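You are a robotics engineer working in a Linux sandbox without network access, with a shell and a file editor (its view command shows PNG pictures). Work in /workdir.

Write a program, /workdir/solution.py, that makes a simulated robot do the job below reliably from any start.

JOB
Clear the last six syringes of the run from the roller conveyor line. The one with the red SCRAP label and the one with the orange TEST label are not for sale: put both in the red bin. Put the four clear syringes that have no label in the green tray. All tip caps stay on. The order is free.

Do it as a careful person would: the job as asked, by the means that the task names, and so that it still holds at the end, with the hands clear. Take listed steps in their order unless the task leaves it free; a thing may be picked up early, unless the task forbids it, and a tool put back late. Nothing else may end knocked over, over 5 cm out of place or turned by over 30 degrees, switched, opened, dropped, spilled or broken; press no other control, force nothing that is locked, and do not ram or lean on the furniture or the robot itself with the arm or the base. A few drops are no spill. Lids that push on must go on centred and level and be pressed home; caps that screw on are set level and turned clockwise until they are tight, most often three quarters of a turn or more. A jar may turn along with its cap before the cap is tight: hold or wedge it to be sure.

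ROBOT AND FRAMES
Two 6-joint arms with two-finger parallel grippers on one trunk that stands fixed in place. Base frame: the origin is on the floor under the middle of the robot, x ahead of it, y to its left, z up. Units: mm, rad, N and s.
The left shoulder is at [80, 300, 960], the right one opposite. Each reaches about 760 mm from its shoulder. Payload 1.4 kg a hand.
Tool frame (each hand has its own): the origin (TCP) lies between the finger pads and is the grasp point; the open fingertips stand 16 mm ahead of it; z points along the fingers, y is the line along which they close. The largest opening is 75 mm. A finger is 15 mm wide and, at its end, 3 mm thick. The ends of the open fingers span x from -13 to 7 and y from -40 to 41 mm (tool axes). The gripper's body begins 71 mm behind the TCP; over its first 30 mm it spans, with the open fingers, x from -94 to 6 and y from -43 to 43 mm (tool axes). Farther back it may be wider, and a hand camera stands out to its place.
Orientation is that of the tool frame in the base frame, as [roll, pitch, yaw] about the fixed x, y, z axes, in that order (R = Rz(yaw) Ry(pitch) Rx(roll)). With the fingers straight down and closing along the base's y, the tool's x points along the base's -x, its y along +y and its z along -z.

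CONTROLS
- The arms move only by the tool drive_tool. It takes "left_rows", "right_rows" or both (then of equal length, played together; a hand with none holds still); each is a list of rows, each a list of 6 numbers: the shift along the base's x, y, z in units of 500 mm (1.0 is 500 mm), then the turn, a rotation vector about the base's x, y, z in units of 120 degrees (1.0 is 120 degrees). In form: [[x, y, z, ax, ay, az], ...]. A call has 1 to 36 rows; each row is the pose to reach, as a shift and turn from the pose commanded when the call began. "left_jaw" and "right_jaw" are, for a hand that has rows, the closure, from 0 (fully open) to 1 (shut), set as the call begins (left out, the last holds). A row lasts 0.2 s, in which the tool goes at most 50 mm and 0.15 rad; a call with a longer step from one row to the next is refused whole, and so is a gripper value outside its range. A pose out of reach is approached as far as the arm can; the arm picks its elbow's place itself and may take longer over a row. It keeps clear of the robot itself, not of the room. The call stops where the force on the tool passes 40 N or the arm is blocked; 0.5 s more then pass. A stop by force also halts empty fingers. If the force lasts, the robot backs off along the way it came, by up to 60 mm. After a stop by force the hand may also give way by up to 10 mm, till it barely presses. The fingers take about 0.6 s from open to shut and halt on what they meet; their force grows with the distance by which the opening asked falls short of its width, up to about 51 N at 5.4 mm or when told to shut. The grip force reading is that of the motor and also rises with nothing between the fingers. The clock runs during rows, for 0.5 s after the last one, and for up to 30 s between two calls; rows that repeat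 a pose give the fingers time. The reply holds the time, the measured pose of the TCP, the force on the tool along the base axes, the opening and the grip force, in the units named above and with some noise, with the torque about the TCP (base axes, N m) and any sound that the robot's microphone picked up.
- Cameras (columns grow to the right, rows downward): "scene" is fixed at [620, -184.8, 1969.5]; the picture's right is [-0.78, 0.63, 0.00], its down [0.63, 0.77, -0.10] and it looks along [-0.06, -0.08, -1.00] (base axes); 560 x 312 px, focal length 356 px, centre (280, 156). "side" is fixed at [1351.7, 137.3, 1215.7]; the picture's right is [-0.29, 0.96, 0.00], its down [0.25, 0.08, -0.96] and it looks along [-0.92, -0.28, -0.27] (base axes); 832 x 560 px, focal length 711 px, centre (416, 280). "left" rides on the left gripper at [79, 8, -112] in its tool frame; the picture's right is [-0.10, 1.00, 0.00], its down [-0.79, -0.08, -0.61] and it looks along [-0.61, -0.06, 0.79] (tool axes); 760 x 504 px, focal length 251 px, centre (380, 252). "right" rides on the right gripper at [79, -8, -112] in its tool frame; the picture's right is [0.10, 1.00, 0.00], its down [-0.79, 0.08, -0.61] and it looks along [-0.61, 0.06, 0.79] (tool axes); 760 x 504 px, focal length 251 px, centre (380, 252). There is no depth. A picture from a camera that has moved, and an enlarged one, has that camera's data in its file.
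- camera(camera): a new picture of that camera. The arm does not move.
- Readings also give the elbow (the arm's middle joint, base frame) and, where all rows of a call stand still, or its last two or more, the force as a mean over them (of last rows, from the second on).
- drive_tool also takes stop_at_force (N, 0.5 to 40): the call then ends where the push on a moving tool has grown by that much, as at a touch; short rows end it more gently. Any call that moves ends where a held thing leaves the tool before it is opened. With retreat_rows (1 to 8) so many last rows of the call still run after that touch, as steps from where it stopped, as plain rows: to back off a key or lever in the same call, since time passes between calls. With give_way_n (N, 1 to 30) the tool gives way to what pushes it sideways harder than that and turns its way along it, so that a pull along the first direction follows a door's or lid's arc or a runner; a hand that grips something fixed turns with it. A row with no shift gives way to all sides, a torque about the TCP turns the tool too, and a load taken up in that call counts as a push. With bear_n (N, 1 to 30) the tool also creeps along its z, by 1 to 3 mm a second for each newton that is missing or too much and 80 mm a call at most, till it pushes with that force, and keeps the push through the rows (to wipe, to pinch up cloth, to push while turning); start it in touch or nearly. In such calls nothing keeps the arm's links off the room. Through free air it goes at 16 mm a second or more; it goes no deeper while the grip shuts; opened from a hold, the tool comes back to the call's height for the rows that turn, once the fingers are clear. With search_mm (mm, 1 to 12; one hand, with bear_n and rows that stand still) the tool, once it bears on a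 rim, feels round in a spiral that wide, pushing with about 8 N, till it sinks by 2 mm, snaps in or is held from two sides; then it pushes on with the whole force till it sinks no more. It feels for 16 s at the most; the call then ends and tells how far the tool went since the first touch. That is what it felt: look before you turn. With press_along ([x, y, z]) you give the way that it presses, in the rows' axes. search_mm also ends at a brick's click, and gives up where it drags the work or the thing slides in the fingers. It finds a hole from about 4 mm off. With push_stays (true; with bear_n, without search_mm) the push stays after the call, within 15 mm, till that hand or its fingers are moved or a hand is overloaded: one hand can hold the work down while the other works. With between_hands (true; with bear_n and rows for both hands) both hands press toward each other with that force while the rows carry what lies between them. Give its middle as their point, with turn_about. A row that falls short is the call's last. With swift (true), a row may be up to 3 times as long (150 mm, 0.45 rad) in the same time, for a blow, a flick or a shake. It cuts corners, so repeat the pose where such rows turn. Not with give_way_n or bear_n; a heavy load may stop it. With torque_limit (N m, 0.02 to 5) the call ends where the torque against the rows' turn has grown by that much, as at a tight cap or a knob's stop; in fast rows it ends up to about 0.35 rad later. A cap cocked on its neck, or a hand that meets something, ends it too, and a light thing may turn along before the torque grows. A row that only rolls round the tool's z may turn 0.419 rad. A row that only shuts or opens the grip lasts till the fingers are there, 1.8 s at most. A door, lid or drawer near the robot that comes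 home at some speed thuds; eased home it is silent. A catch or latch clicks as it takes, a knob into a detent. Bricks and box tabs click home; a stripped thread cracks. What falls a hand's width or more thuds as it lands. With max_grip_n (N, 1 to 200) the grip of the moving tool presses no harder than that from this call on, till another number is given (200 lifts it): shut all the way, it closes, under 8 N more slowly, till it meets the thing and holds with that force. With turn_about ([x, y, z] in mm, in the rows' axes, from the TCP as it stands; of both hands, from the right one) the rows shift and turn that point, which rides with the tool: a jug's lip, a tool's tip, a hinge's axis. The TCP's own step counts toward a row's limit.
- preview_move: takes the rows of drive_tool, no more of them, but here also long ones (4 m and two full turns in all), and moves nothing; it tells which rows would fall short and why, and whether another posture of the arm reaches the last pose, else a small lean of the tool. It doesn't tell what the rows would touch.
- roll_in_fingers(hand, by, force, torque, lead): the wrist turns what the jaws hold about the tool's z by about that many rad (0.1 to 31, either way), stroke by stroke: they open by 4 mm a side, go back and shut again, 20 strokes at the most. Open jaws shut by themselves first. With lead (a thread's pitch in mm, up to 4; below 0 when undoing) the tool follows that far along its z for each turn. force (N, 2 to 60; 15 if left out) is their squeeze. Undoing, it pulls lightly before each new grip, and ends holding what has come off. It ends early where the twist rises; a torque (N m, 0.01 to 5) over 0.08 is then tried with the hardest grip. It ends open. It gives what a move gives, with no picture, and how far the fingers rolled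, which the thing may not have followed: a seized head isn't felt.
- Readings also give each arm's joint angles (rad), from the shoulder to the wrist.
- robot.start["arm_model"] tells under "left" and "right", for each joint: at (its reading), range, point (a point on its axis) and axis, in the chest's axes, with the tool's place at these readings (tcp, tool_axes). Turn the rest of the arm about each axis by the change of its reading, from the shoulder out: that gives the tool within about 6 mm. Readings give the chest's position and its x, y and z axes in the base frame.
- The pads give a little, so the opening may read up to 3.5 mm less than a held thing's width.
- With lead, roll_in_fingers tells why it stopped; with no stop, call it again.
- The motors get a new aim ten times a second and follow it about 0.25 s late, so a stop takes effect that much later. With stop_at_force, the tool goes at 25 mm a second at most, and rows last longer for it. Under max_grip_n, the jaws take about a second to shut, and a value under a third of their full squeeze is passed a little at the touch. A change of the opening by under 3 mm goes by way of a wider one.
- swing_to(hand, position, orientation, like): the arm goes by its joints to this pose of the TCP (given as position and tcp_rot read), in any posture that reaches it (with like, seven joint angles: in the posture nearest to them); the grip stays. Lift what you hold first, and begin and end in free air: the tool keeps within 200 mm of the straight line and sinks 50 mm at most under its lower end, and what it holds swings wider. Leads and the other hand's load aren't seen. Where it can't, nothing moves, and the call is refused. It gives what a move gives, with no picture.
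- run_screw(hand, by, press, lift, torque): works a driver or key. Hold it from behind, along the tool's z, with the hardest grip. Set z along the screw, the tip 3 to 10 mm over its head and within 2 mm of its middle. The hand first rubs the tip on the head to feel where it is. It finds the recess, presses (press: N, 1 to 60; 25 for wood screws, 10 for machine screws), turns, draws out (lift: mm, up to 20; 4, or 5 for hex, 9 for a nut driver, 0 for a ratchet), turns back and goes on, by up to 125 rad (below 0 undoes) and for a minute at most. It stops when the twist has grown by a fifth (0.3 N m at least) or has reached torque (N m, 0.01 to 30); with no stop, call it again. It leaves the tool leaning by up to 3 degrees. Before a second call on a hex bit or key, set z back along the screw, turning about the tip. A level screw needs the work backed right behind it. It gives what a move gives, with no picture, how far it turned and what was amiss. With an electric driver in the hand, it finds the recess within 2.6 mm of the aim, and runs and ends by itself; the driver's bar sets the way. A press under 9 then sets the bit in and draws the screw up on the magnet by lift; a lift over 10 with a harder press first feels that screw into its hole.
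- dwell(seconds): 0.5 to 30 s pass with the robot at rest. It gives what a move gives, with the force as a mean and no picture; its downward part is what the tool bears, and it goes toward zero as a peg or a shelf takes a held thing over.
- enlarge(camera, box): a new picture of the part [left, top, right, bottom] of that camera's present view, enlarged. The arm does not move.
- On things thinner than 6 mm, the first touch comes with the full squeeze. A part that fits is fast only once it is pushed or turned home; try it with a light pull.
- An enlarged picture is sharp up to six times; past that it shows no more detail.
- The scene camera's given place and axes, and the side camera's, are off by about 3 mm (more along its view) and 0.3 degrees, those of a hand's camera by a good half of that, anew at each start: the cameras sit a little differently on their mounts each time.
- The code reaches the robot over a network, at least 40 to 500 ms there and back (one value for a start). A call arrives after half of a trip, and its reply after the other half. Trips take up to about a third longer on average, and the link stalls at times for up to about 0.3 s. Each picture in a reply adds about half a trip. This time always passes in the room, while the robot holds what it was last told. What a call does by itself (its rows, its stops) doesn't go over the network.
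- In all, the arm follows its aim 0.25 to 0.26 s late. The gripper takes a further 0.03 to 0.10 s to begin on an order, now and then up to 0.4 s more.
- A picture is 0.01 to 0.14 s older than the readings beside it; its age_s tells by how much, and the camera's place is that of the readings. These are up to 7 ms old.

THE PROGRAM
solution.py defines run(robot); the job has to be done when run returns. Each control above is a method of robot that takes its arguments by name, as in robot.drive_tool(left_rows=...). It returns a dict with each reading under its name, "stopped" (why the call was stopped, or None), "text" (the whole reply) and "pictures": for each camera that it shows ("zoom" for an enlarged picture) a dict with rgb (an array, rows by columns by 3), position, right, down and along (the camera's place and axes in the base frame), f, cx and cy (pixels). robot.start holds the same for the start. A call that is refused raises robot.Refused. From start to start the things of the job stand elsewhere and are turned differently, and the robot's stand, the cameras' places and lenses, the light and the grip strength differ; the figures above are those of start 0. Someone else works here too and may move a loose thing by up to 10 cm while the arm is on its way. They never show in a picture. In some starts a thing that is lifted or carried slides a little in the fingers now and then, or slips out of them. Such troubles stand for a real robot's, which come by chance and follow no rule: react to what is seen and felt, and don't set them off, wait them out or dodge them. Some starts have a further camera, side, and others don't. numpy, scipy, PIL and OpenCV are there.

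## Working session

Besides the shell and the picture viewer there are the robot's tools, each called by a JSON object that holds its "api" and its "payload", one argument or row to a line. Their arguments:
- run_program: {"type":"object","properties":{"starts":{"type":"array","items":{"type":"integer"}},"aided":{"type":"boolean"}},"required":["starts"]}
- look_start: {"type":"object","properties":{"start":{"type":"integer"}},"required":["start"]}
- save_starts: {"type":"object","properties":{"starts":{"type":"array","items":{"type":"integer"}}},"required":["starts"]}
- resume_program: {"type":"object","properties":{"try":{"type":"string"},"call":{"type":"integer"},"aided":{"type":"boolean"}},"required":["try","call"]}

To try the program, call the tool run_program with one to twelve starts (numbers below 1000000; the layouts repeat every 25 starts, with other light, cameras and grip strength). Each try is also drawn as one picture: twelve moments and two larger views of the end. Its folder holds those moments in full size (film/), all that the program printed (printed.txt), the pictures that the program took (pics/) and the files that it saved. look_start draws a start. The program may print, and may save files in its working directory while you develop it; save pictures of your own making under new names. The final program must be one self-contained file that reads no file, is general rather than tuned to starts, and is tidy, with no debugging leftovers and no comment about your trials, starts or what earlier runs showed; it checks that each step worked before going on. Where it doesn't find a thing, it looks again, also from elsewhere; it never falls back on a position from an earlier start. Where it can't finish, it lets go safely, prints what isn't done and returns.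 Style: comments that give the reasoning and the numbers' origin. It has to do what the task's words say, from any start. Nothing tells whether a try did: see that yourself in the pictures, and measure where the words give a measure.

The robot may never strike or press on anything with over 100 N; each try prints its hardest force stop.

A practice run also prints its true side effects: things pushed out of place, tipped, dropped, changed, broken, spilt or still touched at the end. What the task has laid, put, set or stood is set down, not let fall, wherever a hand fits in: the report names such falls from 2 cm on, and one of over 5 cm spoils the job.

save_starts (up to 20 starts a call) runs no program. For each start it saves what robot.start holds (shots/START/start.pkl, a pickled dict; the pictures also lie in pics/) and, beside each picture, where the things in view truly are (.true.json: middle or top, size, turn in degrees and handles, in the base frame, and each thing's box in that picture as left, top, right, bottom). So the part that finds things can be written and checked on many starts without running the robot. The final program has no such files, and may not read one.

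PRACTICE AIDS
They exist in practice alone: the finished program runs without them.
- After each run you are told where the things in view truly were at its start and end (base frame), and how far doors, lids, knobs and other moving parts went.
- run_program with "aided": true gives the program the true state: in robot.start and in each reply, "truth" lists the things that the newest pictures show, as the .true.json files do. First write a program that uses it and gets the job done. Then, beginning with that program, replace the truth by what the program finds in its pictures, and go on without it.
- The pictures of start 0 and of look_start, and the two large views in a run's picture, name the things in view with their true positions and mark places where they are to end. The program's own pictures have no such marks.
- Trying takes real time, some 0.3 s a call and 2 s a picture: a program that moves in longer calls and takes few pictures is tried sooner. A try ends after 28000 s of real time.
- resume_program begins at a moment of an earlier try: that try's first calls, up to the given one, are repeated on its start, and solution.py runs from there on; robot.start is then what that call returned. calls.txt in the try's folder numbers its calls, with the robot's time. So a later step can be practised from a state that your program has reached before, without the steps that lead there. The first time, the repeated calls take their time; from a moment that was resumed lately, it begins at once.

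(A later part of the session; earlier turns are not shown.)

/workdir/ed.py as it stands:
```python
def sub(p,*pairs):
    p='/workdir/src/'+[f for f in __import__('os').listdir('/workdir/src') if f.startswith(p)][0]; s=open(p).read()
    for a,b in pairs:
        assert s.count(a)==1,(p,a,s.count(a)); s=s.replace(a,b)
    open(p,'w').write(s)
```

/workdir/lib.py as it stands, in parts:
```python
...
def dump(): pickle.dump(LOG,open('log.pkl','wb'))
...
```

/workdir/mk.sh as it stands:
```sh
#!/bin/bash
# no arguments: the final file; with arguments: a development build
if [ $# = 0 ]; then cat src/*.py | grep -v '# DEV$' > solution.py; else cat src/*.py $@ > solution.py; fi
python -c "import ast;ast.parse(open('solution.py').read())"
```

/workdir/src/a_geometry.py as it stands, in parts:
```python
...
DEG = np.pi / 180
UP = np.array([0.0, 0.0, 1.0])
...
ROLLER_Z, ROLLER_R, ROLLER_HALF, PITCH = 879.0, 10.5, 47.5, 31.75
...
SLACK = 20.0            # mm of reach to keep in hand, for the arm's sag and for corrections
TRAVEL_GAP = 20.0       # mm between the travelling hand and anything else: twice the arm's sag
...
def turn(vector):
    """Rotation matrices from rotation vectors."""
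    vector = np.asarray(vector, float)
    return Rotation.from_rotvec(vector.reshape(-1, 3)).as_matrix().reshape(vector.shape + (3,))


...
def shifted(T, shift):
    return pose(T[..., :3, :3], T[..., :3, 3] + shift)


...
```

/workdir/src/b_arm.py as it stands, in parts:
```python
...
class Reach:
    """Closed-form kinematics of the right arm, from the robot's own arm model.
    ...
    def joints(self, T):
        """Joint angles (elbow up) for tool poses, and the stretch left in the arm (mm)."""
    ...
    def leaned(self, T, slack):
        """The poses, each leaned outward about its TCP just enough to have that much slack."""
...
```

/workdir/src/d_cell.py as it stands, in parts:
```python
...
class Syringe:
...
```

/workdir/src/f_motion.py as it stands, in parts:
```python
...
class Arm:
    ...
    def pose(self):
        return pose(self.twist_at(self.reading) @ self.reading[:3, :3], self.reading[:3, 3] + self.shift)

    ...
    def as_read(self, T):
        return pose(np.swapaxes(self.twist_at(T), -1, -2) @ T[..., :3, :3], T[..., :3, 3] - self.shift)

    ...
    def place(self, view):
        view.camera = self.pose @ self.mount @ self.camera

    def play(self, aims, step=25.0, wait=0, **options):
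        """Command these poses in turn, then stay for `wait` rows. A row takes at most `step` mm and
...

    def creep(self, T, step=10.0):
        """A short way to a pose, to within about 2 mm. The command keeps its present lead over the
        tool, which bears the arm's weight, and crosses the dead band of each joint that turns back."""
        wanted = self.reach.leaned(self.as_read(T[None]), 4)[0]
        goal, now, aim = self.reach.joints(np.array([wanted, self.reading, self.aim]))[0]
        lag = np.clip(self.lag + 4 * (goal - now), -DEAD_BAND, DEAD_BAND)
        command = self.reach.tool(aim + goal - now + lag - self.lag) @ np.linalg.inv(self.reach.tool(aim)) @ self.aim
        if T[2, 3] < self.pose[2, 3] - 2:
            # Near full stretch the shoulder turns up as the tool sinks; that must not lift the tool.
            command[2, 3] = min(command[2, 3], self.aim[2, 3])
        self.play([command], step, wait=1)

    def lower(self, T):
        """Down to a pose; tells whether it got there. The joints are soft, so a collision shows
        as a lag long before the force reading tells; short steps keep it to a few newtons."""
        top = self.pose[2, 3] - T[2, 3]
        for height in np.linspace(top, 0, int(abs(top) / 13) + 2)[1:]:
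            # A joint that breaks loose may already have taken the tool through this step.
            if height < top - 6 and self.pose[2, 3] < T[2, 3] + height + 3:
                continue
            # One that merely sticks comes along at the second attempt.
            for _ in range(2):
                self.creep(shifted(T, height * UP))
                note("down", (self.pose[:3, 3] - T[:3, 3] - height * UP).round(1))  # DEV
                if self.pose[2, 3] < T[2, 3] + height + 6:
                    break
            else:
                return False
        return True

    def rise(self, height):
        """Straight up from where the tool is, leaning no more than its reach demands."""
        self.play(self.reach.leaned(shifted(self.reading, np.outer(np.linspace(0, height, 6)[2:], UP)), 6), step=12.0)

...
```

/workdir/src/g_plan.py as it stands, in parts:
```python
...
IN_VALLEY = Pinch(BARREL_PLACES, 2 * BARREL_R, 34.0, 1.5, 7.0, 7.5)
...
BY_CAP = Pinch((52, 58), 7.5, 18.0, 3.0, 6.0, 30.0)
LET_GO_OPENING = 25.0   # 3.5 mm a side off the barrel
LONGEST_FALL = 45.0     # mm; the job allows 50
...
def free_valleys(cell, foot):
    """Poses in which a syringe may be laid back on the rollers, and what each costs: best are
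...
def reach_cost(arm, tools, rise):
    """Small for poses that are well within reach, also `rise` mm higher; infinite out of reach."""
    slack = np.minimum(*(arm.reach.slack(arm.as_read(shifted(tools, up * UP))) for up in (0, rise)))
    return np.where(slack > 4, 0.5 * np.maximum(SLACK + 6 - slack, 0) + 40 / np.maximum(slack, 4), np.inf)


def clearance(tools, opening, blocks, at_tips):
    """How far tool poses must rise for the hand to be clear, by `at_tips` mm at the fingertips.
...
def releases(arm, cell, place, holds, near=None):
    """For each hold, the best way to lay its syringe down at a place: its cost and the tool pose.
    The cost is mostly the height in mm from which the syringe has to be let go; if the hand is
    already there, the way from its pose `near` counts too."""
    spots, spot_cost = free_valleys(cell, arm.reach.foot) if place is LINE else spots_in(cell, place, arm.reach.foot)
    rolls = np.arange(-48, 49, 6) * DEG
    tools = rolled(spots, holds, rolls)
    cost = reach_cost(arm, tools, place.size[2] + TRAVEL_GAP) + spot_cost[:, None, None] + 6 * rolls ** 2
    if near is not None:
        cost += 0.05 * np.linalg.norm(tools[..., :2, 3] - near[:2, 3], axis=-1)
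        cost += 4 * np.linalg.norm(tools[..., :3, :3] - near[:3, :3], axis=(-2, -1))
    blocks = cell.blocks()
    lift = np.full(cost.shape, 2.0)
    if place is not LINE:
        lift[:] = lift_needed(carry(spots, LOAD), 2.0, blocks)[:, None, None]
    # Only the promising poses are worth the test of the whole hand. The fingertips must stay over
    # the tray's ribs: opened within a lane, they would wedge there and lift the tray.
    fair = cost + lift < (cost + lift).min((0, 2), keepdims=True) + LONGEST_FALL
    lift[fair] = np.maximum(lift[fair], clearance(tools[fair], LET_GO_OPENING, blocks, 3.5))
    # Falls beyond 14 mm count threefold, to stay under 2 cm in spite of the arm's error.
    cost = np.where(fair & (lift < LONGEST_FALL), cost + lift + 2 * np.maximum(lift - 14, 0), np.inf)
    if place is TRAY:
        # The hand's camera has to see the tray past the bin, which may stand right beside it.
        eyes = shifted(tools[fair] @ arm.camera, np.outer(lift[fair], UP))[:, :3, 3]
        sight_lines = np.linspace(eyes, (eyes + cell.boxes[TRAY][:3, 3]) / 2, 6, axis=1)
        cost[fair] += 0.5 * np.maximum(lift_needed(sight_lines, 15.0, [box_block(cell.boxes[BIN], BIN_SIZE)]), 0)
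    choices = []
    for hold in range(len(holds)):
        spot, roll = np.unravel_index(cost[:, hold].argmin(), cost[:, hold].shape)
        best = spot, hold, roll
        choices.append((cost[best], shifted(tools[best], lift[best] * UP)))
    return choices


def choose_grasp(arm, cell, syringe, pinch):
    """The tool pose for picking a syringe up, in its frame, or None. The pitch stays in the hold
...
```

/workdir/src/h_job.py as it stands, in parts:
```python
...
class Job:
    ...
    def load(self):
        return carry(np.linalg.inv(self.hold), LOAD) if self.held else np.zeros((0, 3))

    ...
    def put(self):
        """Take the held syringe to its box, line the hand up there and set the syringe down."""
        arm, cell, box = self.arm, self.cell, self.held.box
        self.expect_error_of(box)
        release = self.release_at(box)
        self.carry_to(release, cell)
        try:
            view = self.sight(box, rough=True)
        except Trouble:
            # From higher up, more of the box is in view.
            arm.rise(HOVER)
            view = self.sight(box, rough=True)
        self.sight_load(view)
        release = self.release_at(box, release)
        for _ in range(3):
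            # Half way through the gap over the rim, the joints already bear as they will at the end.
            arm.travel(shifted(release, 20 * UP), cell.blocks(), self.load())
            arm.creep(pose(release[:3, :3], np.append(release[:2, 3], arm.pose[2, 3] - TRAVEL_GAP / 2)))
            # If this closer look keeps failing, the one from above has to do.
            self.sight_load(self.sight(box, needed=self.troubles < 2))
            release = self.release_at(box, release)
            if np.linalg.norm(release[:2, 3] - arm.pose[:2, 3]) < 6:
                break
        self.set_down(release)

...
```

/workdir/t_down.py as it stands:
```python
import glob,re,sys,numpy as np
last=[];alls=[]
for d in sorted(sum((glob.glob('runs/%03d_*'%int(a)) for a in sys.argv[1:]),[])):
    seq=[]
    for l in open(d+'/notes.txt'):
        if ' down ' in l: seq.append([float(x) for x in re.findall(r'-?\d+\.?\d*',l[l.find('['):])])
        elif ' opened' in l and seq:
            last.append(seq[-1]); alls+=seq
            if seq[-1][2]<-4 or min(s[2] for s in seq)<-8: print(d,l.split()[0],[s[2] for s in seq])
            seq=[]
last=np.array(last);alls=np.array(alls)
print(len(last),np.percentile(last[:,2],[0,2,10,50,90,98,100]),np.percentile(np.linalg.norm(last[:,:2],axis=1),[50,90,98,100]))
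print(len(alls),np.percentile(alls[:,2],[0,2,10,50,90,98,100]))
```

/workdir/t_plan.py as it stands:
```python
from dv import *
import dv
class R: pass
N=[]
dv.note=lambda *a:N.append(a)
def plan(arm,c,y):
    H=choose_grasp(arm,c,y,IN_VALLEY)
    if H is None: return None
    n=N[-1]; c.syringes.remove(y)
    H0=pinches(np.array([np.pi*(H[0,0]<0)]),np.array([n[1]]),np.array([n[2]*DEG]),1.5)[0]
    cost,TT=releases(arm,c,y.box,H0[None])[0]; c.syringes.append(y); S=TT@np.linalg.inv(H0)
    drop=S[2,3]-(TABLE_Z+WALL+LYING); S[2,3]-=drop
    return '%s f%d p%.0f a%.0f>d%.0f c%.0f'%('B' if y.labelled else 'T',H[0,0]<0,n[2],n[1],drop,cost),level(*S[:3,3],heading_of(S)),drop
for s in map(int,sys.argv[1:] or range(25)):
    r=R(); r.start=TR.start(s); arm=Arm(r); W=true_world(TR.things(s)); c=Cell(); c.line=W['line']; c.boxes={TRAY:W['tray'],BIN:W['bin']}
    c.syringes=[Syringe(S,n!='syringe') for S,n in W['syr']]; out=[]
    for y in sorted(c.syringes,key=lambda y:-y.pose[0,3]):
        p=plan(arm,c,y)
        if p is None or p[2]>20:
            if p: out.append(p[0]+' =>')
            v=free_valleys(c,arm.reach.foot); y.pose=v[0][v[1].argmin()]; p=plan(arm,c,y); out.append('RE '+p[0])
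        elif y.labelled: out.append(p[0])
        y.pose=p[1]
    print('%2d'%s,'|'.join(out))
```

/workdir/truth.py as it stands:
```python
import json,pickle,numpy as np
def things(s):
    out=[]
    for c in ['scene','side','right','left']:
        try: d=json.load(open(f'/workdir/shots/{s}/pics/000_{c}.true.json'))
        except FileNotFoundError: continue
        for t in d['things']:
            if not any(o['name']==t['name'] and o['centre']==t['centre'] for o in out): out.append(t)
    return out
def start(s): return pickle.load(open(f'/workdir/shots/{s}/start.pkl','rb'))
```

```bash
cd /workdir; grep -h release runs/021_start223/notes.txt | cut -c1-80 | awk 'NR%3==0'; python - <<'E'
from ed import sub
sub('f',('''    def creep(self, T, step=10.0):
        """A short way to a pose, to within about 2 mm. The command keeps its present lead over the
        tool, which bears the arm's weight, and crosses the dead band of each joint that turns back."""
        wanted = self.reach.leaned(self.as_read(T[None]), 4)[0]
''','''    def straight_over(self, reading, heights):
        """Poses at these heights over a reading, leaned outward so as to stretch the arm no more."""
        slack = np.clip(self.reach.slack(reading, [3]), 5, SLACK)
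        return self.reach.leaned(shifted(reading, np.outer(heights, UP)), slack)

    def creep(self, T, height=0.0, step=10.0):
        """A short way to a pose, or to a height over it, to within about 2 mm. The command keeps its
        present lead over the tool, which bears the arm's weight, and crosses the dead band of each
        joint that turns back."""
        wanted, = self.straight_over(self.as_read(T), [height])
'''),
('if T[2, 3] < self.pose[2, 3] - 2:','if wanted[2, 3] < self.reading[2, 3] - 2:'),
('self.creep(shifted(T, height * UP))','self.creep(T, height)'),
('''        """Straight up from where the tool is, leaning no more than its reach demands."""
        self.play(self.reach.leaned(shifted(self.reading, np.outer(np.linspace(0, height, 6)[2:], UP)), 6), step=12.0)''',
'''        self.play(self.straight_over(self.reading, np.linspace(0, height, 6)[2:]), step=12.0)'''))
sub('h',('arm.creep(pose(release[:3, :3], np.append(release[:2, 3], arm.pose[2, 3] - TRAVEL_GAP / 2)))','arm.creep(release, arm.pose[2, 3] - release[2, 3] - TRAVEL_GAP / 2)'))
sub('g',('''    cost = reach_cost(arm, tools, place.size[2] + TRAVEL_GAP) + spot_cost[:, None, None] + 6 * rolls ** 2
''','''    cost = np.zeros(tools.shape[:3]) + spot_cost[:, None, None] + 6 * rolls ** 2
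'''),
('''    fair = cost + lift < (cost + lift).min((0, 2), keepdims=True) + LONGEST_FALL
    lift[fair] = np.maximum(lift[fair], clearance(tools[fair], LET_GO_OPENING, blocks, 3.5))
''','''    rough = cost + lift + reach_cost(arm, tools, 2 * TRAVEL_GAP)
    fair = rough < rough.min((0, 2), keepdims=True) + LONGEST_FALL
    lift[fair] = np.maximum(lift[fair], clearance(tools[fair], LET_GO_OPENING, blocks, 3.5))
    tools = shifted(tools, lift[..., None] * UP)
    cost[fair] += reach_cost(arm, tools[fair], 2 * TRAVEL_GAP)
'''),
('eyes = shifted(tools[fair] @ arm.camera, np.outer(lift[fair], UP))[:, :3, 3]','eyes = (tools[fair] @ arm.camera)[:, :3, 3]'),
('''        best = spot, hold, roll
        choices.append((cost[best], shifted(tools[best], lift[best] * UP)))
''','''        choices.append((cost[spot, hold, roll], tools[spot, hold, roll]))
'''))
E
grep -n 'creep(' src/*.py | cut -c1-130; sed -i "s/'%s f%d p%.0f a%.0f>d%.0f c%.0f'%(\(.*\),drop,cost)/'%s f%d p%.0f a%.0f>d%.0f c%.0f s%.0f'%(\1,drop,cost,arm.reach.slack(TT))/; s/elif y.labelled: out/else: out/" t_plan.py; python t_plan.py 4 23 13 14 0 1 21
```

```text
 40.8 release 17 [ 0.   0.  11.3] [-67. -47.  -7.] 37.0
 94.5 release 61 [ 0.   0.  24.9] [ 70. -46.  36.] 37.0
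148.8 release 20 [ 0.   0.  14.8] [-67. -23. -31.] 40.0
200.7 release 27 [ 0.   0.  16.7] [112.   2.  23.] 36.0
252.7 release 34 [ 0.   0.  19.2] [110.   2.  36.] 35.0
309.1 release 82 [ 0.   0.  29.1] [ 84. -30.  36.] 31.0
src/f_motion.py:107:    def creep(self, T, height=0.0, step=10.0):
src/f_motion.py:130:                self.creep(T, height)
src/h_job.py:227:            arm.creep(over(height))
src/h_job.py:231:        arm.creep(over(9))
src/h_job.py:235:                arm.creep(over(-pinch.press), step=4.0)
src/h_job.py:310:            arm.creep(release, arm.pose[2, 3] - release[2, 3] - TRAVEL_GAP / 2)
src/h_job.py:330:            self.arm.creep(shifted(self.arm.pose, -10 * UP))
 4 T f0 p-45 a-15>d8 c9 s74|B f0 p-45 a0>d11 c32 s16|T f0 p-38 a-15>d8 c10 s56|T f0 p-30 a0>d10 c12 s43|T f0 p-38 a0>d10 c12 s44|B f0 p-38 a0>d39 c110 s22 =>|RE B f0 p-45 a22>d16 c36 s20
23 T f0 p-45 a0>d14 c18 s72|B f0 p-45 a-15>d16 c33 s21|T f0 p-30 a-15>d14 c20 s46|T f0 p-22 a-15>d15 c22 s52|T f0 p-22 a-15>d18 c31 s46|B f0 p-7 a-15>d27 c69 s23 =>|RE B f0 p-22 a22>d29 c72 s26
13 RE T f0 p-45 a12>d10 c12 s42|RE B f0 p-22 a0>d4 c13 s30|T f0 p-45 a22>d11 c13 s54|T f0 p-45 a0>d13 c17 s37|T f0 p-45 a22>d13 c15 s40|B f0 p-22 a12>d14 c27 s27
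14 T f0 p-45 a-15>d8 c9 s89|B f0 p-38 a0>d4 c8 s38|T f0 p-30 a0>d8 c10 s43|T f0 p-30 a0>d10 c12 s47|T f0 p-38 a0>d10 c11 s62|B f0 p-7 a-15>d16 c23 s41
 0 RE T f0 p-45 a22>d8 c17 s28|RE B f0 p-45 a0>d4 c6 s47|T f0 p-45 a22>d13 c19 s32|T f0 p-45 a22>d11 c19 s28|T f0 p-45 a22>d14 c20 s34|B f0 p-45 a0>d7 c9 s42
 1 T f0 p-38 a0>d15 c22 s30|B f0 p-38 a0>d4 c6 s46|T f0 p-15 a-15>d14 c19 s51|T f0 p-22 a-15>d15 c21 s62|T f0 p-15 a-15>d17 c27 s42|B f0 p-38 a0>d4 c6 s40
21 T f0 p-45 a-15>d8 c9 s82|B f0 p-45 a0>d4 c6 s52|T f0 p-38 a0>d8 c9 s67|T f0 p-38 a0>d10 c11 s60|T f0 p-38 a0>d10 c11 s65|B f0 p-38 a0>d4 c19 s26
```

```bash
cd /workdir; python - <<'E'
from ed import sub
sub('h',('''    def lay_back(self):
''','''    def needs_new_hold(self):
        """Whether the syringe had better be laid back and taken anew where the arm is free to lean:
        if it hangs by its cap, or if that shortens a long fall into its box by 15 mm (45 in cost)."""
        arm, cell, box = self.arm, self.cell, self.held.box
        if self.pinch is BY_CAP:
            return True
        valleys, valley_cost = free_valleys(cell, arm.reach.foot)
        again = Syringe(valleys[valley_cost.argmin()], self.held.labelled)
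        (cost, _), = releases(arm, cell, box, self.hold[None])
        if cost < 45 or np.linalg.norm(again.pose[:3, 3] - self.held.pose[:3, 3]) < 3 * PITCH:
            return False
        hold = choose_grasp(arm, cell, again, IN_VALLEY)
        return hold is not None and releases(arm, cell, box, hold[None])[0][0] + 45 < cost

    def lay_back(self):
'''),
('''        if self.pinch is BY_CAP:
            self.lay_back()''','''        if self.needs_new_hold():
            self.lay_back()'''))
E
./mk.sh dev.py
```

```text
(no output)
```

{"api": "run_program", "payload": {
  "starts": [329,354,323,348,313,300,321]
}}

```text
start 329: the program ran to its end; ended at 336 s after 265 calls; force stops 0; side effects: none; picture: runs/023_start329/film.png
truly, at the start (base frame, mm): syringe middle [521.0, -568.0, 890.0], turned 0.0 degrees; syringe tray middle [616.0, -343.0, 872.0], turned 68.0 degrees; syringe middle [394.0, -567.0, 890.0], turned 0.0 degrees; syringe middle [331.0, -566.0, 890.0], turned 0.0 degrees; syringe middle [267.0, -567.0, 890.0], turned 0.0 degrees; test syringe middle [458.0, -563.0, 890.0], turned 180.0 degrees; reject bin middle [704.0, -154.0, 897.0], turned 92.0 degrees; scrap syringe middle [204.0, -563.0, 890.0], turned 180.0 degrees; syringe plunger middle [204.0, -584.0, 890.0], slid to -0.0 (shut 0.0, open 66.0); tip cap middle [203.0, -497.0, 890.0], turned 180.0 degrees; tip cap middle [267.0, -501.0, 891.0], turned 0.0 degrees; syringe plunger middle [267.0, -588.0, 890.0], slid to 0.0 (shut 0.0, open 66.0); tip cap middle [331.0, -500.0, 891.0], turned 0.0 degrees; syringe plunger middle [331.0, -587.0, 890.0], slid to 0.0 (shut 0.0, open 66.0); roller chain middle [346.0, -560.0, 879.0], slid to -0.0 (shut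 -4.0, open 36.0); tip cap middle [394.0, -501.0, 891.0], turned 0.0 degrees
truly, at the end (base frame, mm): syringe middle [634.0, -325.0, 876.0], turned 69.0 degrees; syringe tray middle [616.0, -343.0, 872.0], turned 68.0 degrees; syringe middle [621.0, -357.0, 877.0], turned 65.0 degrees; syringe middle [609.0, -388.0, 877.0], turned 65.0 degrees; syringe middle [645.0, -294.0, 875.0], turned 67.0 degrees; test syringe middle [714.0, -139.0, 875.0], turned -82.0 degrees; reject bin middle [704.0, -154.0, 897.0], turned 92.0 degrees; scrap syringe middle [717.0, -180.0, 875.0], turned -89.0 degrees; tip cap middle [548.0, -363.0, 875.0], turned 65.0 degrees; tip cap middle [560.0, -332.0, 874.0], turned 65.0 degrees; roller chain middle [346.0, -560.0, 879.0], slid to -0.0 (shut -4.0, open 36.0); tip cap middle [573.0, -300.0, 873.0], turned 69.0 degrees; tip cap middle [585.0, -267.0, 873.0], turned 67.0 degrees; syringe plunger middle [628.0, -396.0, 878.0], slid to -0.0 (shut 0.0, open 66.0); syringe plunger middle [640.0, -365.0, 877.0], slid to 0.0 (shut 0.0, open 66.0); syringe plunger middle [653.0, -333.0, 877.0], slid to -0.0 (shut 0.0, open 66.0)
truly, parts that move: syringe plunger slides from 0 (shut) to 66 (open) mm: -0 at the start, -0 to -0 on the way, -0 at the end; roller chain slides from -4 (shut) to 36 (open) mm: -0 at the start, -0 to -0 on the way, -0 at the end; conveyor emergency stop slides from 0 (shut) to 8 (open) mm: 0 at the start, 0 to 0 on the way, 0 at the end; speed dial turns from 0 (shut) to 100 (open) degrees: 50 at the start, 50 to 50 on the way, 50 at the end
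Done: 4 of 4 syringes seen in the green tray.
Done: 2 of 2 syringes seen in the red bin.

start 354: the program ran to its end; ended at 398 s after 231 calls; force stops 0; side effects: none; picture: runs/023_start354/film.png
truly, at the start (base frame, mm): syringe middle [521.0, -568.0, 890.0], turned 0.0 degrees; syringe tray middle [616.0, -343.0, 872.0], turned 68.0 degrees; syringe middle [394.0, -567.0, 890.0], turned 0.0 degrees; syringe middle [331.0, -566.0, 890.0], turned 0.0 degrees; syringe middle [267.0, -567.0, 890.0], turned 0.0 degrees; test syringe middle [458.0, -563.0, 890.0], turned 180.0 degrees; reject bin middle [704.0, -154.0, 897.0], turned 92.0 degrees; scrap syringe middle [204.0, -563.0, 890.0], turned 180.0 degrees; syringe plunger middle [204.0, -584.0, 890.0], slid to -0.0 (shut 0.0, open 66.0); tip cap middle [203.0, -497.0, 890.0], turned 180.0 degrees; tip cap middle [267.0, -501.0, 891.0], turned 0.0 degrees; syringe plunger middle [267.0, -588.0, 890.0], slid to 0.0 (shut 0.0, open 66.0); tip cap middle [331.0, -500.0, 891.0], turned 0.0 degrees; syringe plunger middle [331.0, -587.0, 890.0], slid to 0.0 (shut 0.0, open 66.0); roller chain middle [346.0, -560.0, 879.0], slid to -0.0 (shut -4.0, open 36.0); tip cap middle [394.0, -501.0, 891.0], turned 0.0 degrees
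truly, at the end (base frame, mm): syringe middle [631.0, -325.0, 876.0], turned 68.0 degrees; syringe tray middle [616.0, -343.0, 872.0], turned 68.0 degrees; syringe middle [619.0, -355.0, 877.0], turned 61.0 degrees; syringe middle [605.0, -386.0, 877.0], turned 65.0 degrees; syringe middle [646.0, -296.0, 875.0], turned 69.0 degrees; test syringe middle [702.0, -145.0, 875.0], turned -83.0 degrees; reject bin middle [704.0, -154.0, 897.0], turned 92.0 degrees; scrap syringe middle [719.0, -175.0, 875.0], turned -84.0 degrees; tip cap middle [570.0, -300.0, 873.0], turned 68.0 degrees; tip cap middle [585.0, -272.0, 873.0], turned 69.0 degrees; tip cap middle [558.0, -331.0, 874.0], turned 61.0 degrees; tip cap middle [544.0, -361.0, 875.0], turned 65.0 degrees; tip cap middle [637.0, -150.0, 872.0], turned -83.0 degrees
truly, parts that move: syringe plunger slides from 0 (shut) to 66 (open) mm: -0 at the start, -0 to -0 on the way, -0 at the end; roller chain slides from -4 (shut) to 36 (open) mm: -0 at the start, -0 to -0 on the way, -0 at the end; conveyor emergency stop slides from 0 (shut) to 8 (open) mm: 0 at the start, 0 to 0 on the way, 0 at the end; speed dial turns from 0 (shut) to 100 (open) degrees: 50 at the start, 50 to 50 on the way, 50 at the end
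Done: 4 of 4 syringes seen in the green tray.
Done: 2 of 2 syringes seen in the red bin.

start 323: the program ran to its end; ended at 285 s after 201 calls; force stops 0; side effects: none; picture: runs/023_start323/film.png
truly, at the start (base frame, mm): syringe middle [571.0, -568.0, 890.0], turned 0.0 degrees; syringe tray middle [660.0, -332.0, 872.0], turned 18.0 degrees; syringe middle [444.0, -567.0, 890.0], turned 0.0 degrees; syringe middle [381.0, -566.0, 890.0], turned 0.0 degrees; syringe middle [317.0, -567.0, 890.0], turned 0.0 degrees; test syringe middle [508.0, -563.0, 890.0], turned 180.0 degrees; reject bin middle [651.0, -113.0, 897.0], turned -3.0 degrees; scrap syringe middle [254.0, -563.0, 890.0], turned 180.0 degrees; tip cap middle [253.0, -497.0, 890.0], turned 180.0 degrees; syringe plunger middle [254.0, -584.0, 890.0], slid to -0.0 (shut 0.0, open 66.0); tip cap middle [317.0, -501.0, 891.0], turned 0.0 degrees; syringe plunger middle [317.0, -588.0, 890.0], slid to 0.0 (shut 0.0, open 66.0); tip cap middle [381.0, -500.0, 891.0], turned 0.0 degrees; syringe plunger middle [381.0, -587.0, 890.0], slid to 0.0 (shut 0.0, open 66.0); roller chain middle [396.0, -560.0, 879.0], slid to -0.0 (shut -4.0, open 36.0); tip cap middle [444.0, -501.0, 891.0], turned 0.0 degrees
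truly, at the end (base frame, mm): syringe middle [611.0, -358.0, 877.0], turned 23.0 degrees; syringe tray middle [659.0, -332.0, 872.0], turned 18.0 degrees; syringe middle [645.0, -343.0, 877.0], turned 18.0 degrees; syringe middle [681.0, -329.0, 877.0], turned 15.0 degrees; syringe middle [699.0, -308.0, 876.0], turned -163.0 degrees; test syringe middle [698.0, -102.0, 875.0], turned 3.0 degrees; reject bin middle [651.0, -113.0, 897.0], turned -3.0 degrees; scrap syringe middle [676.0, -108.0, 875.0], turned 8.0 degrees
truly, parts that move: syringe plunger slides from 0 (shut) to 66 (open) mm: -0 at the start, -0 to -0 on the way, 0 at the end; roller chain slides from -4 (shut) to 36 (open) mm: -0 at the start, -0 to -0 on the way, -0 at the end; conveyor emergency stop slides from 0 (shut) to 8 (open) mm: 0 at the start, 0 to 0 on the way, 0 at the end; speed dial turns from 0 (shut) to 100 (open) degrees: 50 at the start, 50 to 50 on the way, 50 at the end
Done: 4 of 4 syringes seen in the green tray.
Done: 2 of 2 syringes seen in the red bin.

start 348: the program ran to its end; ended at 340 s after 199 calls; force stops 0; side effects: none; picture: runs/023_start348/film.png
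truly, at the start (base frame, mm): syringe middle [571.0, -568.0, 890.0], turned 0.0 degrees; syringe tray middle [660.0, -332.0, 872.0], turned 18.0 degrees; syringe middle [444.0, -567.0, 890.0], turned 0.0 degrees; syringe middle [381.0, -566.0, 890.0], turned 0.0 degrees; syringe middle [317.0, -567.0, 890.0], turned 0.0 degrees; test syringe middle [508.0, -563.0, 890.0], turned 180.0 degrees; reject bin middle [651.0, -113.0, 897.0], turned -3.0 degrees; scrap syringe middle [254.0, -563.0, 890.0], turned 180.0 degrees; tip cap middle [253.0, -497.0, 890.0], turned 180.0 degrees; syringe plunger middle [254.0, -584.0, 890.0], slid to -0.0 (shut 0.0, open 66.0); tip cap middle [317.0, -501.0, 891.0], turned 0.0 degrees; syringe plunger middle [317.0, -588.0, 890.0], slid to 0.0 (shut 0.0, open 66.0); tip cap middle [381.0, -500.0, 891.0], turned 0.0 degrees; syringe plunger middle [381.0, -587.0, 890.0], slid to 0.0 (shut 0.0, open 66.0); roller chain middle [396.0, -560.0, 879.0], slid to -0.0 (shut -4.0, open 36.0); tip cap middle [444.0, -501.0, 891.0], turned 0.0 degrees
truly, at the end (base frame, mm): syringe middle [613.0, -357.0, 877.0], turned 25.0 degrees; syringe tray middle [660.0, -332.0, 872.0], turned 18.0 degrees; syringe middle [651.0, -343.0, 877.0], turned 16.0 degrees; syringe middle [708.0, -310.0, 876.0], turned -168.0 degrees; syringe middle [671.0, -314.0, 876.0], turned -168.0 degrees; test syringe middle [697.0, -102.0, 875.0], turned -2.0 degrees; reject bin middle [651.0, -113.0, 897.0], turned -3.0 degrees; scrap syringe middle [623.0, -112.0, 875.0], turned 21.0 degrees; tip cap middle [595.0, -293.0, 873.0], turned 26.0 degrees
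truly, parts that move: syringe plunger slides from 0 (shut) to 66 (open) mm: -0 at the start, -0 to -0 on the way, -0 at the end; roller chain slides from -4 (shut) to 36 (open) mm: -0 at the start, -0 to -0 on the way, -0 at the end; conveyor emergency stop slides from 0 (shut) to 8 (open) mm: 0 at the start, 0 to 0 on the way, 0 at the end; speed dial turns from 0 (shut) to 100 (open) degrees: 50 at the start, 50 to 50 on the way, 50 at the end
Done: 4 of 4 syringes seen in the green tray.
Done: 2 of 2 syringes seen in the red bin.

start 313: the program ran to its end; ended at 343 s after 249 calls; force stops 0; side effects: none; picture: runs/023_start313/film.png
truly, at the start (base frame, mm): syringe middle [770.0, -316.0, 890.0], turned 45.0 degrees; syringe tray middle [659.0, -92.0, 870.0], turned 135.0 degrees; syringe middle [680.0, -405.0, 890.0], turned 45.0 degrees; syringe middle [634.0, -450.0, 890.0], turned 45.0 degrees; syringe middle [589.0, -495.0, 890.0], turned 45.0 degrees; test syringe middle [722.0, -357.0, 890.0], turned -135.0 degrees; reject bin middle [497.0, 47.0, 897.0], turned -145.0 degrees; scrap syringe middle [542.0, -537.0, 890.0], turned -135.0 degrees; sponge middle [530.0, 219.0, 876.0]; tip cap middle [543.0, -448.0, 891.0], turned 45.0 degrees; tip cap middle [495.0, -490.0, 890.0], turned -135.0 degrees; tip cap middle [587.0, -403.0, 891.0], turned 45.0 degrees; tip cap middle [633.0, -359.0, 891.0], turned 45.0 degrees; tip cap middle [675.0, -311.0, 890.0], turned -135.0 degrees; roller chain middle [641.0, -434.0, 879.0], slid to -0.0 (shut -4.0, open 36.0); syringe plunger middle [604.0, -510.0, 890.0], slid to 0.0 (shut 0.0, open 66.0)
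truly, at the end (base frame, mm): syringe middle [703.0, -115.0, 875.0], turned 135.0 degrees; syringe tray middle [659.0, -92.0, 870.0], turned 135.0 degrees; syringe middle [653.0, -70.0, 875.0], turned 132.0 degrees; syringe middle [629.0, -49.0, 875.0], turned 132.0 degrees; syringe middle [678.0, -95.0, 875.0], turned 136.0 degrees; test syringe middle [490.0, 60.0, 875.0], turned 34.0 degrees; reject bin middle [497.0, 47.0, 897.0], turned -145.0 degrees; scrap syringe middle [517.0, 74.0, 875.0], turned 33.0 degrees; sponge middle [530.0, 219.0, 876.0]; syringe plunger middle [505.0, 91.0, 876.0], slid to 0.0 (shut 0.0, open 66.0); syringe plunger middle [478.0, 77.0, 876.0], slid to 0.0 (shut 0.0, open 66.0); tip cap middle [555.0, 20.0, 872.0], turned 33.0 degrees; tip cap middle [528.0, 6.0, 872.0], turned 34.0 degrees; kitchen scale middle [746.0, 350.0, 869.0], turned 135.0 degrees; kitchen scale tare button middle [768.0, 450.0, 879.0], slid to -0.0 (shut 0.0, open 2.0); tip cap middle [582.0, -96.0, 872.0], turned 132.0 degrees
truly, parts that move: roller chain slides from -4 (shut) to 36 (open) mm: -0 at the start, -0 to -0 on the way, -0 at the end; syringe plunger slides from 0 (shut) to 66 (open) mm: 0 at the start, 0 to 0 on the way, 0 at the end; kitchen scale tare button slides from 0 (shut) to 2 (open) mm: -0 at the start, -0 to -0 on the way, -0 at the end; conveyor emergency stop slides from 0 (shut) to 8 (open) mm: 0 at the start, 0 to 0 on the way, 0 at the end
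Done: 4 of 4 syringes seen in the green tray.
Done: 2 of 2 syringes seen in the red bin.

start 300: the program ran to its end; ended at 420 s after 245 calls; force stops 0; side effects: none; picture: runs/023_start300/film.png
truly, at the start (base frame, mm): syringe middle [770.0, -316.0, 890.0], turned 45.0 degrees; syringe tray middle [683.0, -89.0, 872.0], turned 115.0 degrees; syringe middle [680.0, -405.0, 890.0], turned 45.0 degrees; syringe middle [634.0, -450.0, 890.0], turned 45.0 degrees; syringe middle [589.0, -495.0, 890.0], turned 45.0 degrees; test syringe middle [722.0, -357.0, 890.0], turned -135.0 degrees; reject bin middle [573.0, 42.0, 897.0], turned 135.0 degrees; scrap syringe middle [542.0, -537.0, 890.0], turned -135.0 degrees; sponge middle [530.0, 219.0, 876.0]; tip cap middle [543.0, -448.0, 891.0], turned 45.0 degrees; tip cap middle [495.0, -490.0, 890.0], turned -135.0 degrees; tip cap middle [587.0, -403.0, 891.0], turned 45.0 degrees; tip cap middle [633.0, -359.0, 891.0], turned 45.0 degrees; roller chain middle [641.0, -434.0, 879.0], slid to -0.0 (shut -4.0, open 36.0); tip cap middle [675.0, -311.0, 890.0], turned -135.0 degrees; syringe plunger middle [604.0, -510.0, 890.0], slid to 0.0 (shut 0.0, open 66.0)
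truly, at the end (base frame, mm): syringe middle [671.0, -32.0, 875.0], turned 113.0 degrees; syringe tray middle [683.0, -89.0, 872.0], turned 115.0 degrees; syringe middle [686.0, -63.0, 876.0], turned 112.0 degrees; syringe middle [701.0, -93.0, 877.0], turned 110.0 degrees; syringe middle [713.0, -124.0, 878.0], turned 116.0 degrees; test syringe middle [561.0, 75.0, 875.0], turned -45.0 degrees; reject bin middle [573.0, 42.0, 897.0], turned 135.0 degrees; scrap syringe middle [587.0, 50.0, 875.0], turned -46.0 degrees; sponge middle [530.0, 219.0, 876.0]; syringe plunger middle [576.0, 89.0, 876.0], slid to 0.0 (shut 0.0, open 66.0); tip cap middle [514.0, 29.0, 872.0], turned -45.0 degrees; syringe plunger middle [602.0, 64.0, 876.0], slid to -0.0 (shut 0.0, open 66.0); tip cap middle [541.0, 3.0, 872.0], turned -46.0 degrees; kitchen scale middle [746.0, 350.0, 869.0], turned 135.0 degrees; kitchen scale tare button middle [768.0, 450.0, 879.0], slid to -0.0 (shut 0.0, open 2.0); tip cap middle [610.0, -57.0, 873.0], turned 113.0 degrees
truly, parts that move: roller chain slides from -4 (shut) to 36 (open) mm: -0 at the start, -0 to -0 on the way, -0 at the end; syringe plunger slides from 0 (shut) to 66 (open) mm: 0 at the start, 0 to 0 on the way, -0 at the end; kitchen scale tare button slides from 0 (shut) to 2 (open) mm: -0 at the start, -0 to -0 on the way, -0 at the end; conveyor emergency stop slides from 0 (shut) to 8 (open) mm: 0 at the start, 0 to 0 on the way, 0 at the end
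Done: 4 of 4 syringes seen in the green tray.
Done: 2 of 2 syringes seen in the red bin.

start 321: the program ran to its end; ended at 314 s after 190 calls; force stops 0; side effects: none; picture: runs/023_start321/film.png
truly, at the start (base frame, mm): syringe middle [521.0, -568.0, 890.0], turned 0.0 degrees; syringe tray middle [620.0, -344.0, 870.0], turned 88.0 degrees; syringe middle [394.0, -567.0, 890.0], turned 0.0 degrees; syringe middle [331.0, -566.0, 890.0], turned 0.0 degrees; syringe middle [267.0, -567.0, 890.0], turned 0.0 degrees; test syringe middle [458.0, -563.0, 890.0], turned 180.0 degrees; reject bin middle [656.0, -164.0, 897.0], turned 91.0 degrees; scrap syringe middle [204.0, -563.0, 890.0], turned 180.0 degrees; tip cap middle [203.0, -497.0, 890.0], turned 180.0 degrees; syringe plunger middle [204.0, -584.0, 890.0], slid to -0.0 (shut 0.0, open 66.0); tip cap middle [267.0, -501.0, 891.0], turned 0.0 degrees; syringe plunger middle [267.0, -588.0, 890.0], slid to 0.0 (shut 0.0, open 66.0); tip cap middle [331.0, -500.0, 891.0], turned 0.0 degrees; syringe plunger middle [331.0, -587.0, 890.0], slid to 0.0 (shut 0.0, open 66.0); roller chain middle [346.0, -560.0, 879.0], slid to -0.0 (shut -4.0, open 36.0); tip cap middle [394.0, -501.0, 891.0], turned 0.0 degrees
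truly, at the end (base frame, mm): syringe middle [628.0, -359.0, 875.0], turned 90.0 degrees; syringe tray middle [620.0, -342.0, 870.0], turned 88.0 degrees; syringe middle [628.0, -326.0, 875.0], turned 86.0 degrees; syringe middle [631.0, -289.0, 875.0], turned 81.0 degrees; syringe middle [631.0, -396.0, 875.0], turned 89.0 degrees; test syringe middle [669.0, -165.0, 875.0], turned -86.0 degrees; reject bin middle [656.0, -164.0, 897.0], turned 91.0 degrees; scrap syringe middle [669.0, -129.0, 875.0], turned -90.0 degrees; tip cap middle [603.0, -128.0, 872.0], turned -90.0 degrees; tip cap middle [565.0, -288.0, 872.0], turned 81.0 degrees; tip cap middle [603.0, -164.0, 872.0], turned -86.0 degrees; tip cap middle [562.0, -324.0, 872.0], turned 86.0 degrees
truly, parts that move: syringe plunger slides from 0 (shut) to 66 (open) mm: -0 at the start, -0 to -0 on the way, 0 at the end; roller chain slides from -4 (shut) to 36 (open) mm: -0 at the start, -0 to -0 on the way, -0 at the end; conveyor emergency stop slides from 0 (shut) to 8 (open) mm: 0 at the start, 0 to 0 on the way, 0 at the end; speed dial turns from 0 (shut) to 100 (open) degrees: 50 at the start, 50 to 50 on the way, 50 at the end; line main switch turns from 0 (shut) to 90 (open) degrees: 90 at the start, 90 to 90 on the way, 90 at the end
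Done: 4 of 4 syringes seen in the green tray.
Done: 2 of 2 syringes seen in the red bin.
```

```bash
cd /workdir; ./mk.sh; cp solution.py old/final_b.py; grep -H -e TROUBLE -e CALL -e 'survey [0-5]' runs/023_*/notes.txt | cut -c1-150; python t_down.py 23; for s in 329 354 323 348 313 300; do echo -n "$s: "; grep -e release -e opened runs/023_start$s/notes.txt | grep -B1 opened | grep release | sed 's/.*release \([0-9]*\) \[ *[-0-9.]* *[-0-9.]* *\([-0-9.]*\) *\].* \([0-9.]*\)$/c\1 d\2 s\3/' | tr '\n' '|'; echo; done
```

```text
runs/023_start329/notes.txt:225.0 survey 5 [(613.0, -349.0, 157), (702.0, -159.0, 2)]
runs/023_start329/notes.txt:270.9 survey 5 [(613.0, -348.0, 158), (702.0, -159.0, 2)]
runs/023_start329/notes.txt:326.9 survey 5 [(613.0, -348.0, 158), (702.0, -159.0, 2)]
runs/023_start300 92.8 [-9.8, 5.4]
runs/023_start313 335.1 [-9.4, 5.6]
runs/023_start321 197.7 [4.8, -3.0, -4.2]
runs/023_start321 302.2 [2.3, -7.2, -10.7, 3.9, -1.8, 6.5, -1.3]
runs/023_start323 223.1 [-10.8]
runs/023_start323 276.1 [-3.1, 2.5, -2.2, -3.3, -6.7]
runs/023_start329 319.7 [-7.5, 2.0, 1.7, -2.2, 1.3, -9.4]
48 [-10.8    -9.484  -2.51    0.3     4.89    5.624   6.   ] [0.85588214 2.15909039 2.71415345 2.90688837]
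179 [-10.8    -9.4    -4.66    0.      3.62    5.544   6.5  ]
329: c8 d6.9 s76.0|c28 d8.9 s17.0|c10 d7.7 s51.0|c14 d11.6 s44.0|c60 d28.5 s54.0|c3 d18.8 s95.0|c27 d13.4 s24.0|
354: c9 d7.6 s78.0|c18 d10. s33.0|c11 d9.1 s52.0|c14 d11.9 s50.0|c30 d18.9 s60.0|c3 d18.8 s95.0|c33 d12.5 s18.0|
323: c16 d12.5 s60.0|c29 d8.5 s18.0|c18 d13.8 s41.0|c23 d15.5 s62.0|c32 d18.6 s39.0|c75 d28.2 s27.0|
348: c16 d12.6 s61.0|c30 d4.5 s16.0|c18 d13.6 s47.0|c23 d14.7 s35.0|c58 d27.2 s49.0|c58 d22.3 s21.0|
313: c10 d7.6 s44.0|c13 d10.4 s43.0|c13 d10.6 s39.0|c16 d4.5 s26.0|c7 d22.9 s148.0|c28 d15.6 s30.0|c8 d22.9 s151.0|c15 d12.4 s39.0|
300: c9 d7.1 s38.0|c13 d8.1 s33.0|c14 d11.5 s37.0|c6 d4.7 s54.0|c5 d20.5 s146.0|c35 d18.9 s31.0|c5 d21.5 s146.0|c14 d12.2 s47.0|
```

```bash
cd /workdir; cat > t_joint.py <<'E'
from dv import *
np.set_printoptions(linewidth=200,suppress=True)
def series(d):
    D=pickle.load(open(d+'/log.pkl','rb')); R=Reach(D['start']); P=lambda e:pose(Rotation.from_euler('xyz',e['right_tcp_rot']).as_matrix(),e['right_position'])
    aim=P(D['start']); out=[]
    for e in D['log']:
        if e['name']!='drive_tool': continue
        rows=np.array(e['kw']['right_rows']); A=pose(turn(rows[:,3:]*120*DEG)@aim[:3,:3],aim[:3,3]+rows[:,:3]*500); aim=A[-1]
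        if e['stopped'] or 'out of reach' in e['text']: aim=P(e)
        out.append(dict(t=e['time'],A=A,aim=aim,read=P(e),qa=R.joints(aim)[0],q=R.joints(P(e))[0],slack=R.joints(P(e))[1],jaw=e['kw'].get('right_jaw'),R=R))
    return out
if __name__=='__main__':
  for a in sys.argv[1:]:
    r,s,t0,t1=a.split(':'); o=series('runs/%03d_start%s'%(int(r),s)); print(a)
    for p,e in zip(o,o[1:]):
        if float(t0)<=e['t']<=float(t1): print('%.1f n%d'%(e['t'],len(e['A'])),'dcmd',(1000*(e['qa']-p['qa']))[1:5].round(),'dq',(1000*(e['q']-p['q']))[1:5].round(),'lead',(1000*(e['qa']-e['q']))[1:5].round(),'dz %.1f/%.1f s%.0f'%(e['aim'][2,3]-p['aim'][2,3],e['read'][2,3]-p['read'][2,3],e['slack']))
E
python t_joint.py 23:300:84:92 23:313:326:334 23:323:216:222 23:321:288:301
```

```text
23:300:84:92
85.4 n3 dcmd [71.  7. -3.  4.] dq [ 68.  23. -15.   2.] lead [ 18. -29.  11.  -1.] dz -46.1/-48.5 s23
86.7 n2 dcmd [ 21.  -2. -25.  -5.] dq [ 27. -25.  -2.  -2.] lead [ 12.  -5. -13.  -3.] dz -8.4/-6.2 s21
89.0 n3 dcmd [-38.  79. -50.  -2.] dq [ -2.  76. -52.  -5.] lead [-23.  -2. -11.  -1.] dz -1.1/-21.2 s27
90.5 n3 dcmd [ -5.  72. -88.  12.] dq [-13.  73. -92.   8.] lead [-15.  -3.  -7.   4.] dz -13.1/-7.7 s33
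23:313:326:334
327.0 n17 dcmd [ 122. -129. -174. -668.] dq [ 124. -134. -174. -658.] lead [ 16. -20.  17.  -5.] dz -4.6/-2.6 s32
328.3 n2 dcmd [ 15. -30.  27.   0.] dq [ 10. -25.  24.  -1.] lead [ 21. -26.  20.  -4.] dz -0.8/0.3 s30
329.5 n3 dcmd [21. -8.  2. -4.] dq [ 28. -33.  26.  -9.] lead [14. -1. -4.  1.] dz -10.0/-7.9 s27
331.0 n3 dcmd [-35.  83. -81.   6.] dq [ -3.  84. -73.   3.] lead [-18.  -1. -12.   4.] dz 0.0/-21.1 s34
332.4 n4 dcmd [ 29.  52. -75.  -9.] dq [  2.  46. -82.  -3.] lead [ 9.  4. -5. -2.] dz -27.3/-7.4 s39
23:323:216:222
216.9 n35 dcmd [  10.   -1. -177.  -82.] dq [  11.   17. -191.  -83.] lead [  4. -13.   0.  -4.] dz 33.3/27.4 s21
218.6 n3 dcmd [  31.  132. -101.   23.] dq [ 24. 114. -97.  18.] lead [11.  5. -4.  2.] dz -56.7/-46.1 s31
219.8 n3 dcmd [ 11.  13. -13.   2.] dq [ 17.   6. -10.   5.] lead [ 5. 11. -8. -1.] dz -9.9/-11.3 s31
221.2 n2 dcmd [-31.  79. -84.   5.] dq [ -4.  86. -78.   1.] lead [-22.   4. -14.   3.] dz 0.0/-20.2 s39
23:321:288:301
288.4 n3 dcmd [  1.   7. -14.  -9.] dq [  7. -11. -16. -13.] lead [ 21. -17.  13.  -7.] dz -1.5/2.9 s22
289.7 n2 dcmd [ 25. -26.  26.  -7.] dq [ 28. -17.  21.  -8.] lead [ 19. -25.  18.  -6.] dz -8.7/-12.8 s20
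291.8 n3 dcmd [23. -4. -8. -0.] dq [20. -4. -2.  1.] lead [ 22. -25.  12.  -8.] dz -11.1/-9.9 s20
293.2 n3 dcmd [ -1.  66. -44.  -3.] dq [ 15.  43. -31.  -6.] lead [ 6. -2. -0. -4.] dz -18.7/-21.5 s23
294.6 n3 dcmd [ -49.  111. -103.   12.] dq [-23. 108. -95.   6.] lead [-20.   0.  -8.   2.] dz 0.0/-15.6 s32
296.1 n3 dcmd [  7.  55. -63. -12.] dq [ -2.  52. -66.  -4.] lead [-11.   3.  -5.  -6.] dz -16.1/-9.4 s37
297.7 n4 dcmd [ 27.  43. -41.   4.] dq [  7.  51. -48.   4.] lead [ 9. -6.  2. -6.] dz -27.6/-17.7 s42
299.1 n3 dcmd [  8.  27. -36.  -7.] dq [  2.  18. -31.  -4.] lead [15.  3. -3. -9.] dz -10.1/-3.7 s44
300.3 n2 dcmd [ 6.  9. -5.  8.] dq [ 7. 13. -9.  3.] lead [15. -1.  1. -4.] dz -6.5/-7.8 s45
```

```bash
cd /workdir; cat > t_band.py <<'E'
from t_joint import *
rows=[]
ds=sorted(glob.glob('runs/021_*')+glob.glob('runs/023_*'))
for k,d in enumerate(ds):
    o=series(d)
    for p,e in zip(o,o[1:]):
        if len(e['A'])>6 or e['read'][2,3]<880: continue
        R=e['R']; r=np.linalg.norm((e['read'][:3,3]-R.foot)[:2]); w=e['read'][:3,:3]@R.wrist+e['read'][:3,3]-R.foot
        rows.append([k,r,np.linalg.norm(w[:2]),e['read'][2,3],*(e['q']-p['q']),*(e['qa']-e['q']),*(e['qa']-p['qa']),e['slack']])
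a=np.array(rows); pickle.dump(a,open('/tmp/band.pkl','wb'))
for j in range(6):
    dq,lead,dc=a[:,4+j]*1000,a[:,10+j]*1000,a[:,16+j]*1000
    print('joint',j)
    for lo,hi in((250,400),(400,480),(480,540),(540,580),(580,700)):
        m=(a[:,2]>=lo)&(a[:,2]<hi); u=m&(dq>6)&(dc>6); v=m&(dq<-6)&(dc<-6)
        if u.sum()>5 and v.sum()>5: print('  wrist r',lo,hi,'n',u.sum(),v.sum(),'+: %.1f±%.1f  -: %.1f±%.1f'%(np.median(lead[u]),lead[u].std(),np.median(lead[v]),lead[v].std()))
j=1;dq,lead,dc=a[:,4+j]*1000,a[:,10+j]*1000,a[:,16+j]*1000
print([ '%.0f/%.0f'%(np.median(lead[(a[:,0]==k)&(dq>6)&(dc>6)&(a[:,2]>480)]),np.median(np.r_[lead[(a[:,0]==k)&(dq<-6)&(dc<-6)&(a[:,2]>480)]])) for k in range(len(ds))])
E
python t_band.py 2>&1 | grep -v -i -e warn -e 'ret = ' -e 'return _'
```

```text
joint 0
  wrist r 400 480 n 18 13 +: 3.7±2.1  -: -4.0±1.5
  wrist r 480 540 n 68 15 +: 3.3±1.9  -: -3.7±1.1
joint 1
  wrist r 250 400 n 140 49 +: 11.0±4.8  -: -10.6±3.5
  wrist r 400 480 n 104 57 +: 11.6±5.1  -: -15.9±7.5
  wrist r 480 540 n 277 108 +: 12.7±5.9  -: -16.0±7.8
  wrist r 540 580 n 35 8 +: 12.8±5.2  -: -18.1±8.8
joint 2
  wrist r 250 400 n 189 49 +: 7.7±8.6  -: -9.9±5.0
  wrist r 400 480 n 253 59 +: 8.1±9.1  -: -11.0±8.8
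  wrist r 480 540 n 493 161 +: 4.9±10.0  -: -11.0±11.5
  wrist r 540 580 n 33 16 +: 1.6±14.3  -: -12.2±10.4
joint 3
  wrist r 250 400 n 49 192 +: 3.5±5.0  -: -9.2±10.3
  wrist r 400 480 n 57 260 +: 5.7±6.4  -: -8.5±8.2
  wrist r 480 540 n 139 530 +: 7.8±7.6  -: -8.0±8.1
  wrist r 540 580 n 13 34 +: 5.9±7.9  -: -5.0±9.3
joint 4
  wrist r 250 400 n 24 16 +: 6.9±3.1  -: -5.6±3.6
  wrist r 400 480 n 55 34 +: 7.8±4.5  -: -4.5±3.8
  wrist r 480 540 n 109 82 +: 5.1±3.6  -: -4.9±3.6
  wrist r 540 580 n 6 6 +: 2.3±2.3  -: -3.0±2.5
joint 5
  wrist r 250 400 n 21 29 +: 6.0±2.3  -: -3.0±3.5
  wrist r 400 480 n 47 24 +: 4.1±3.2  -: -2.0±3.7
  wrist r 480 540 n 112 72 +: 4.0±3.0  -: -3.7±2.6
['12/-16', '14/-15', '11/-15', '10/-21', '10/-20', '10/-3', '13/-23', '14/-16', '9/-18', '16/-18', '10/-19', '11/-16', '12/-13', '18/-13', '11/-18', '11/-16', '13/-11', '12/-11', '14/-17']
```

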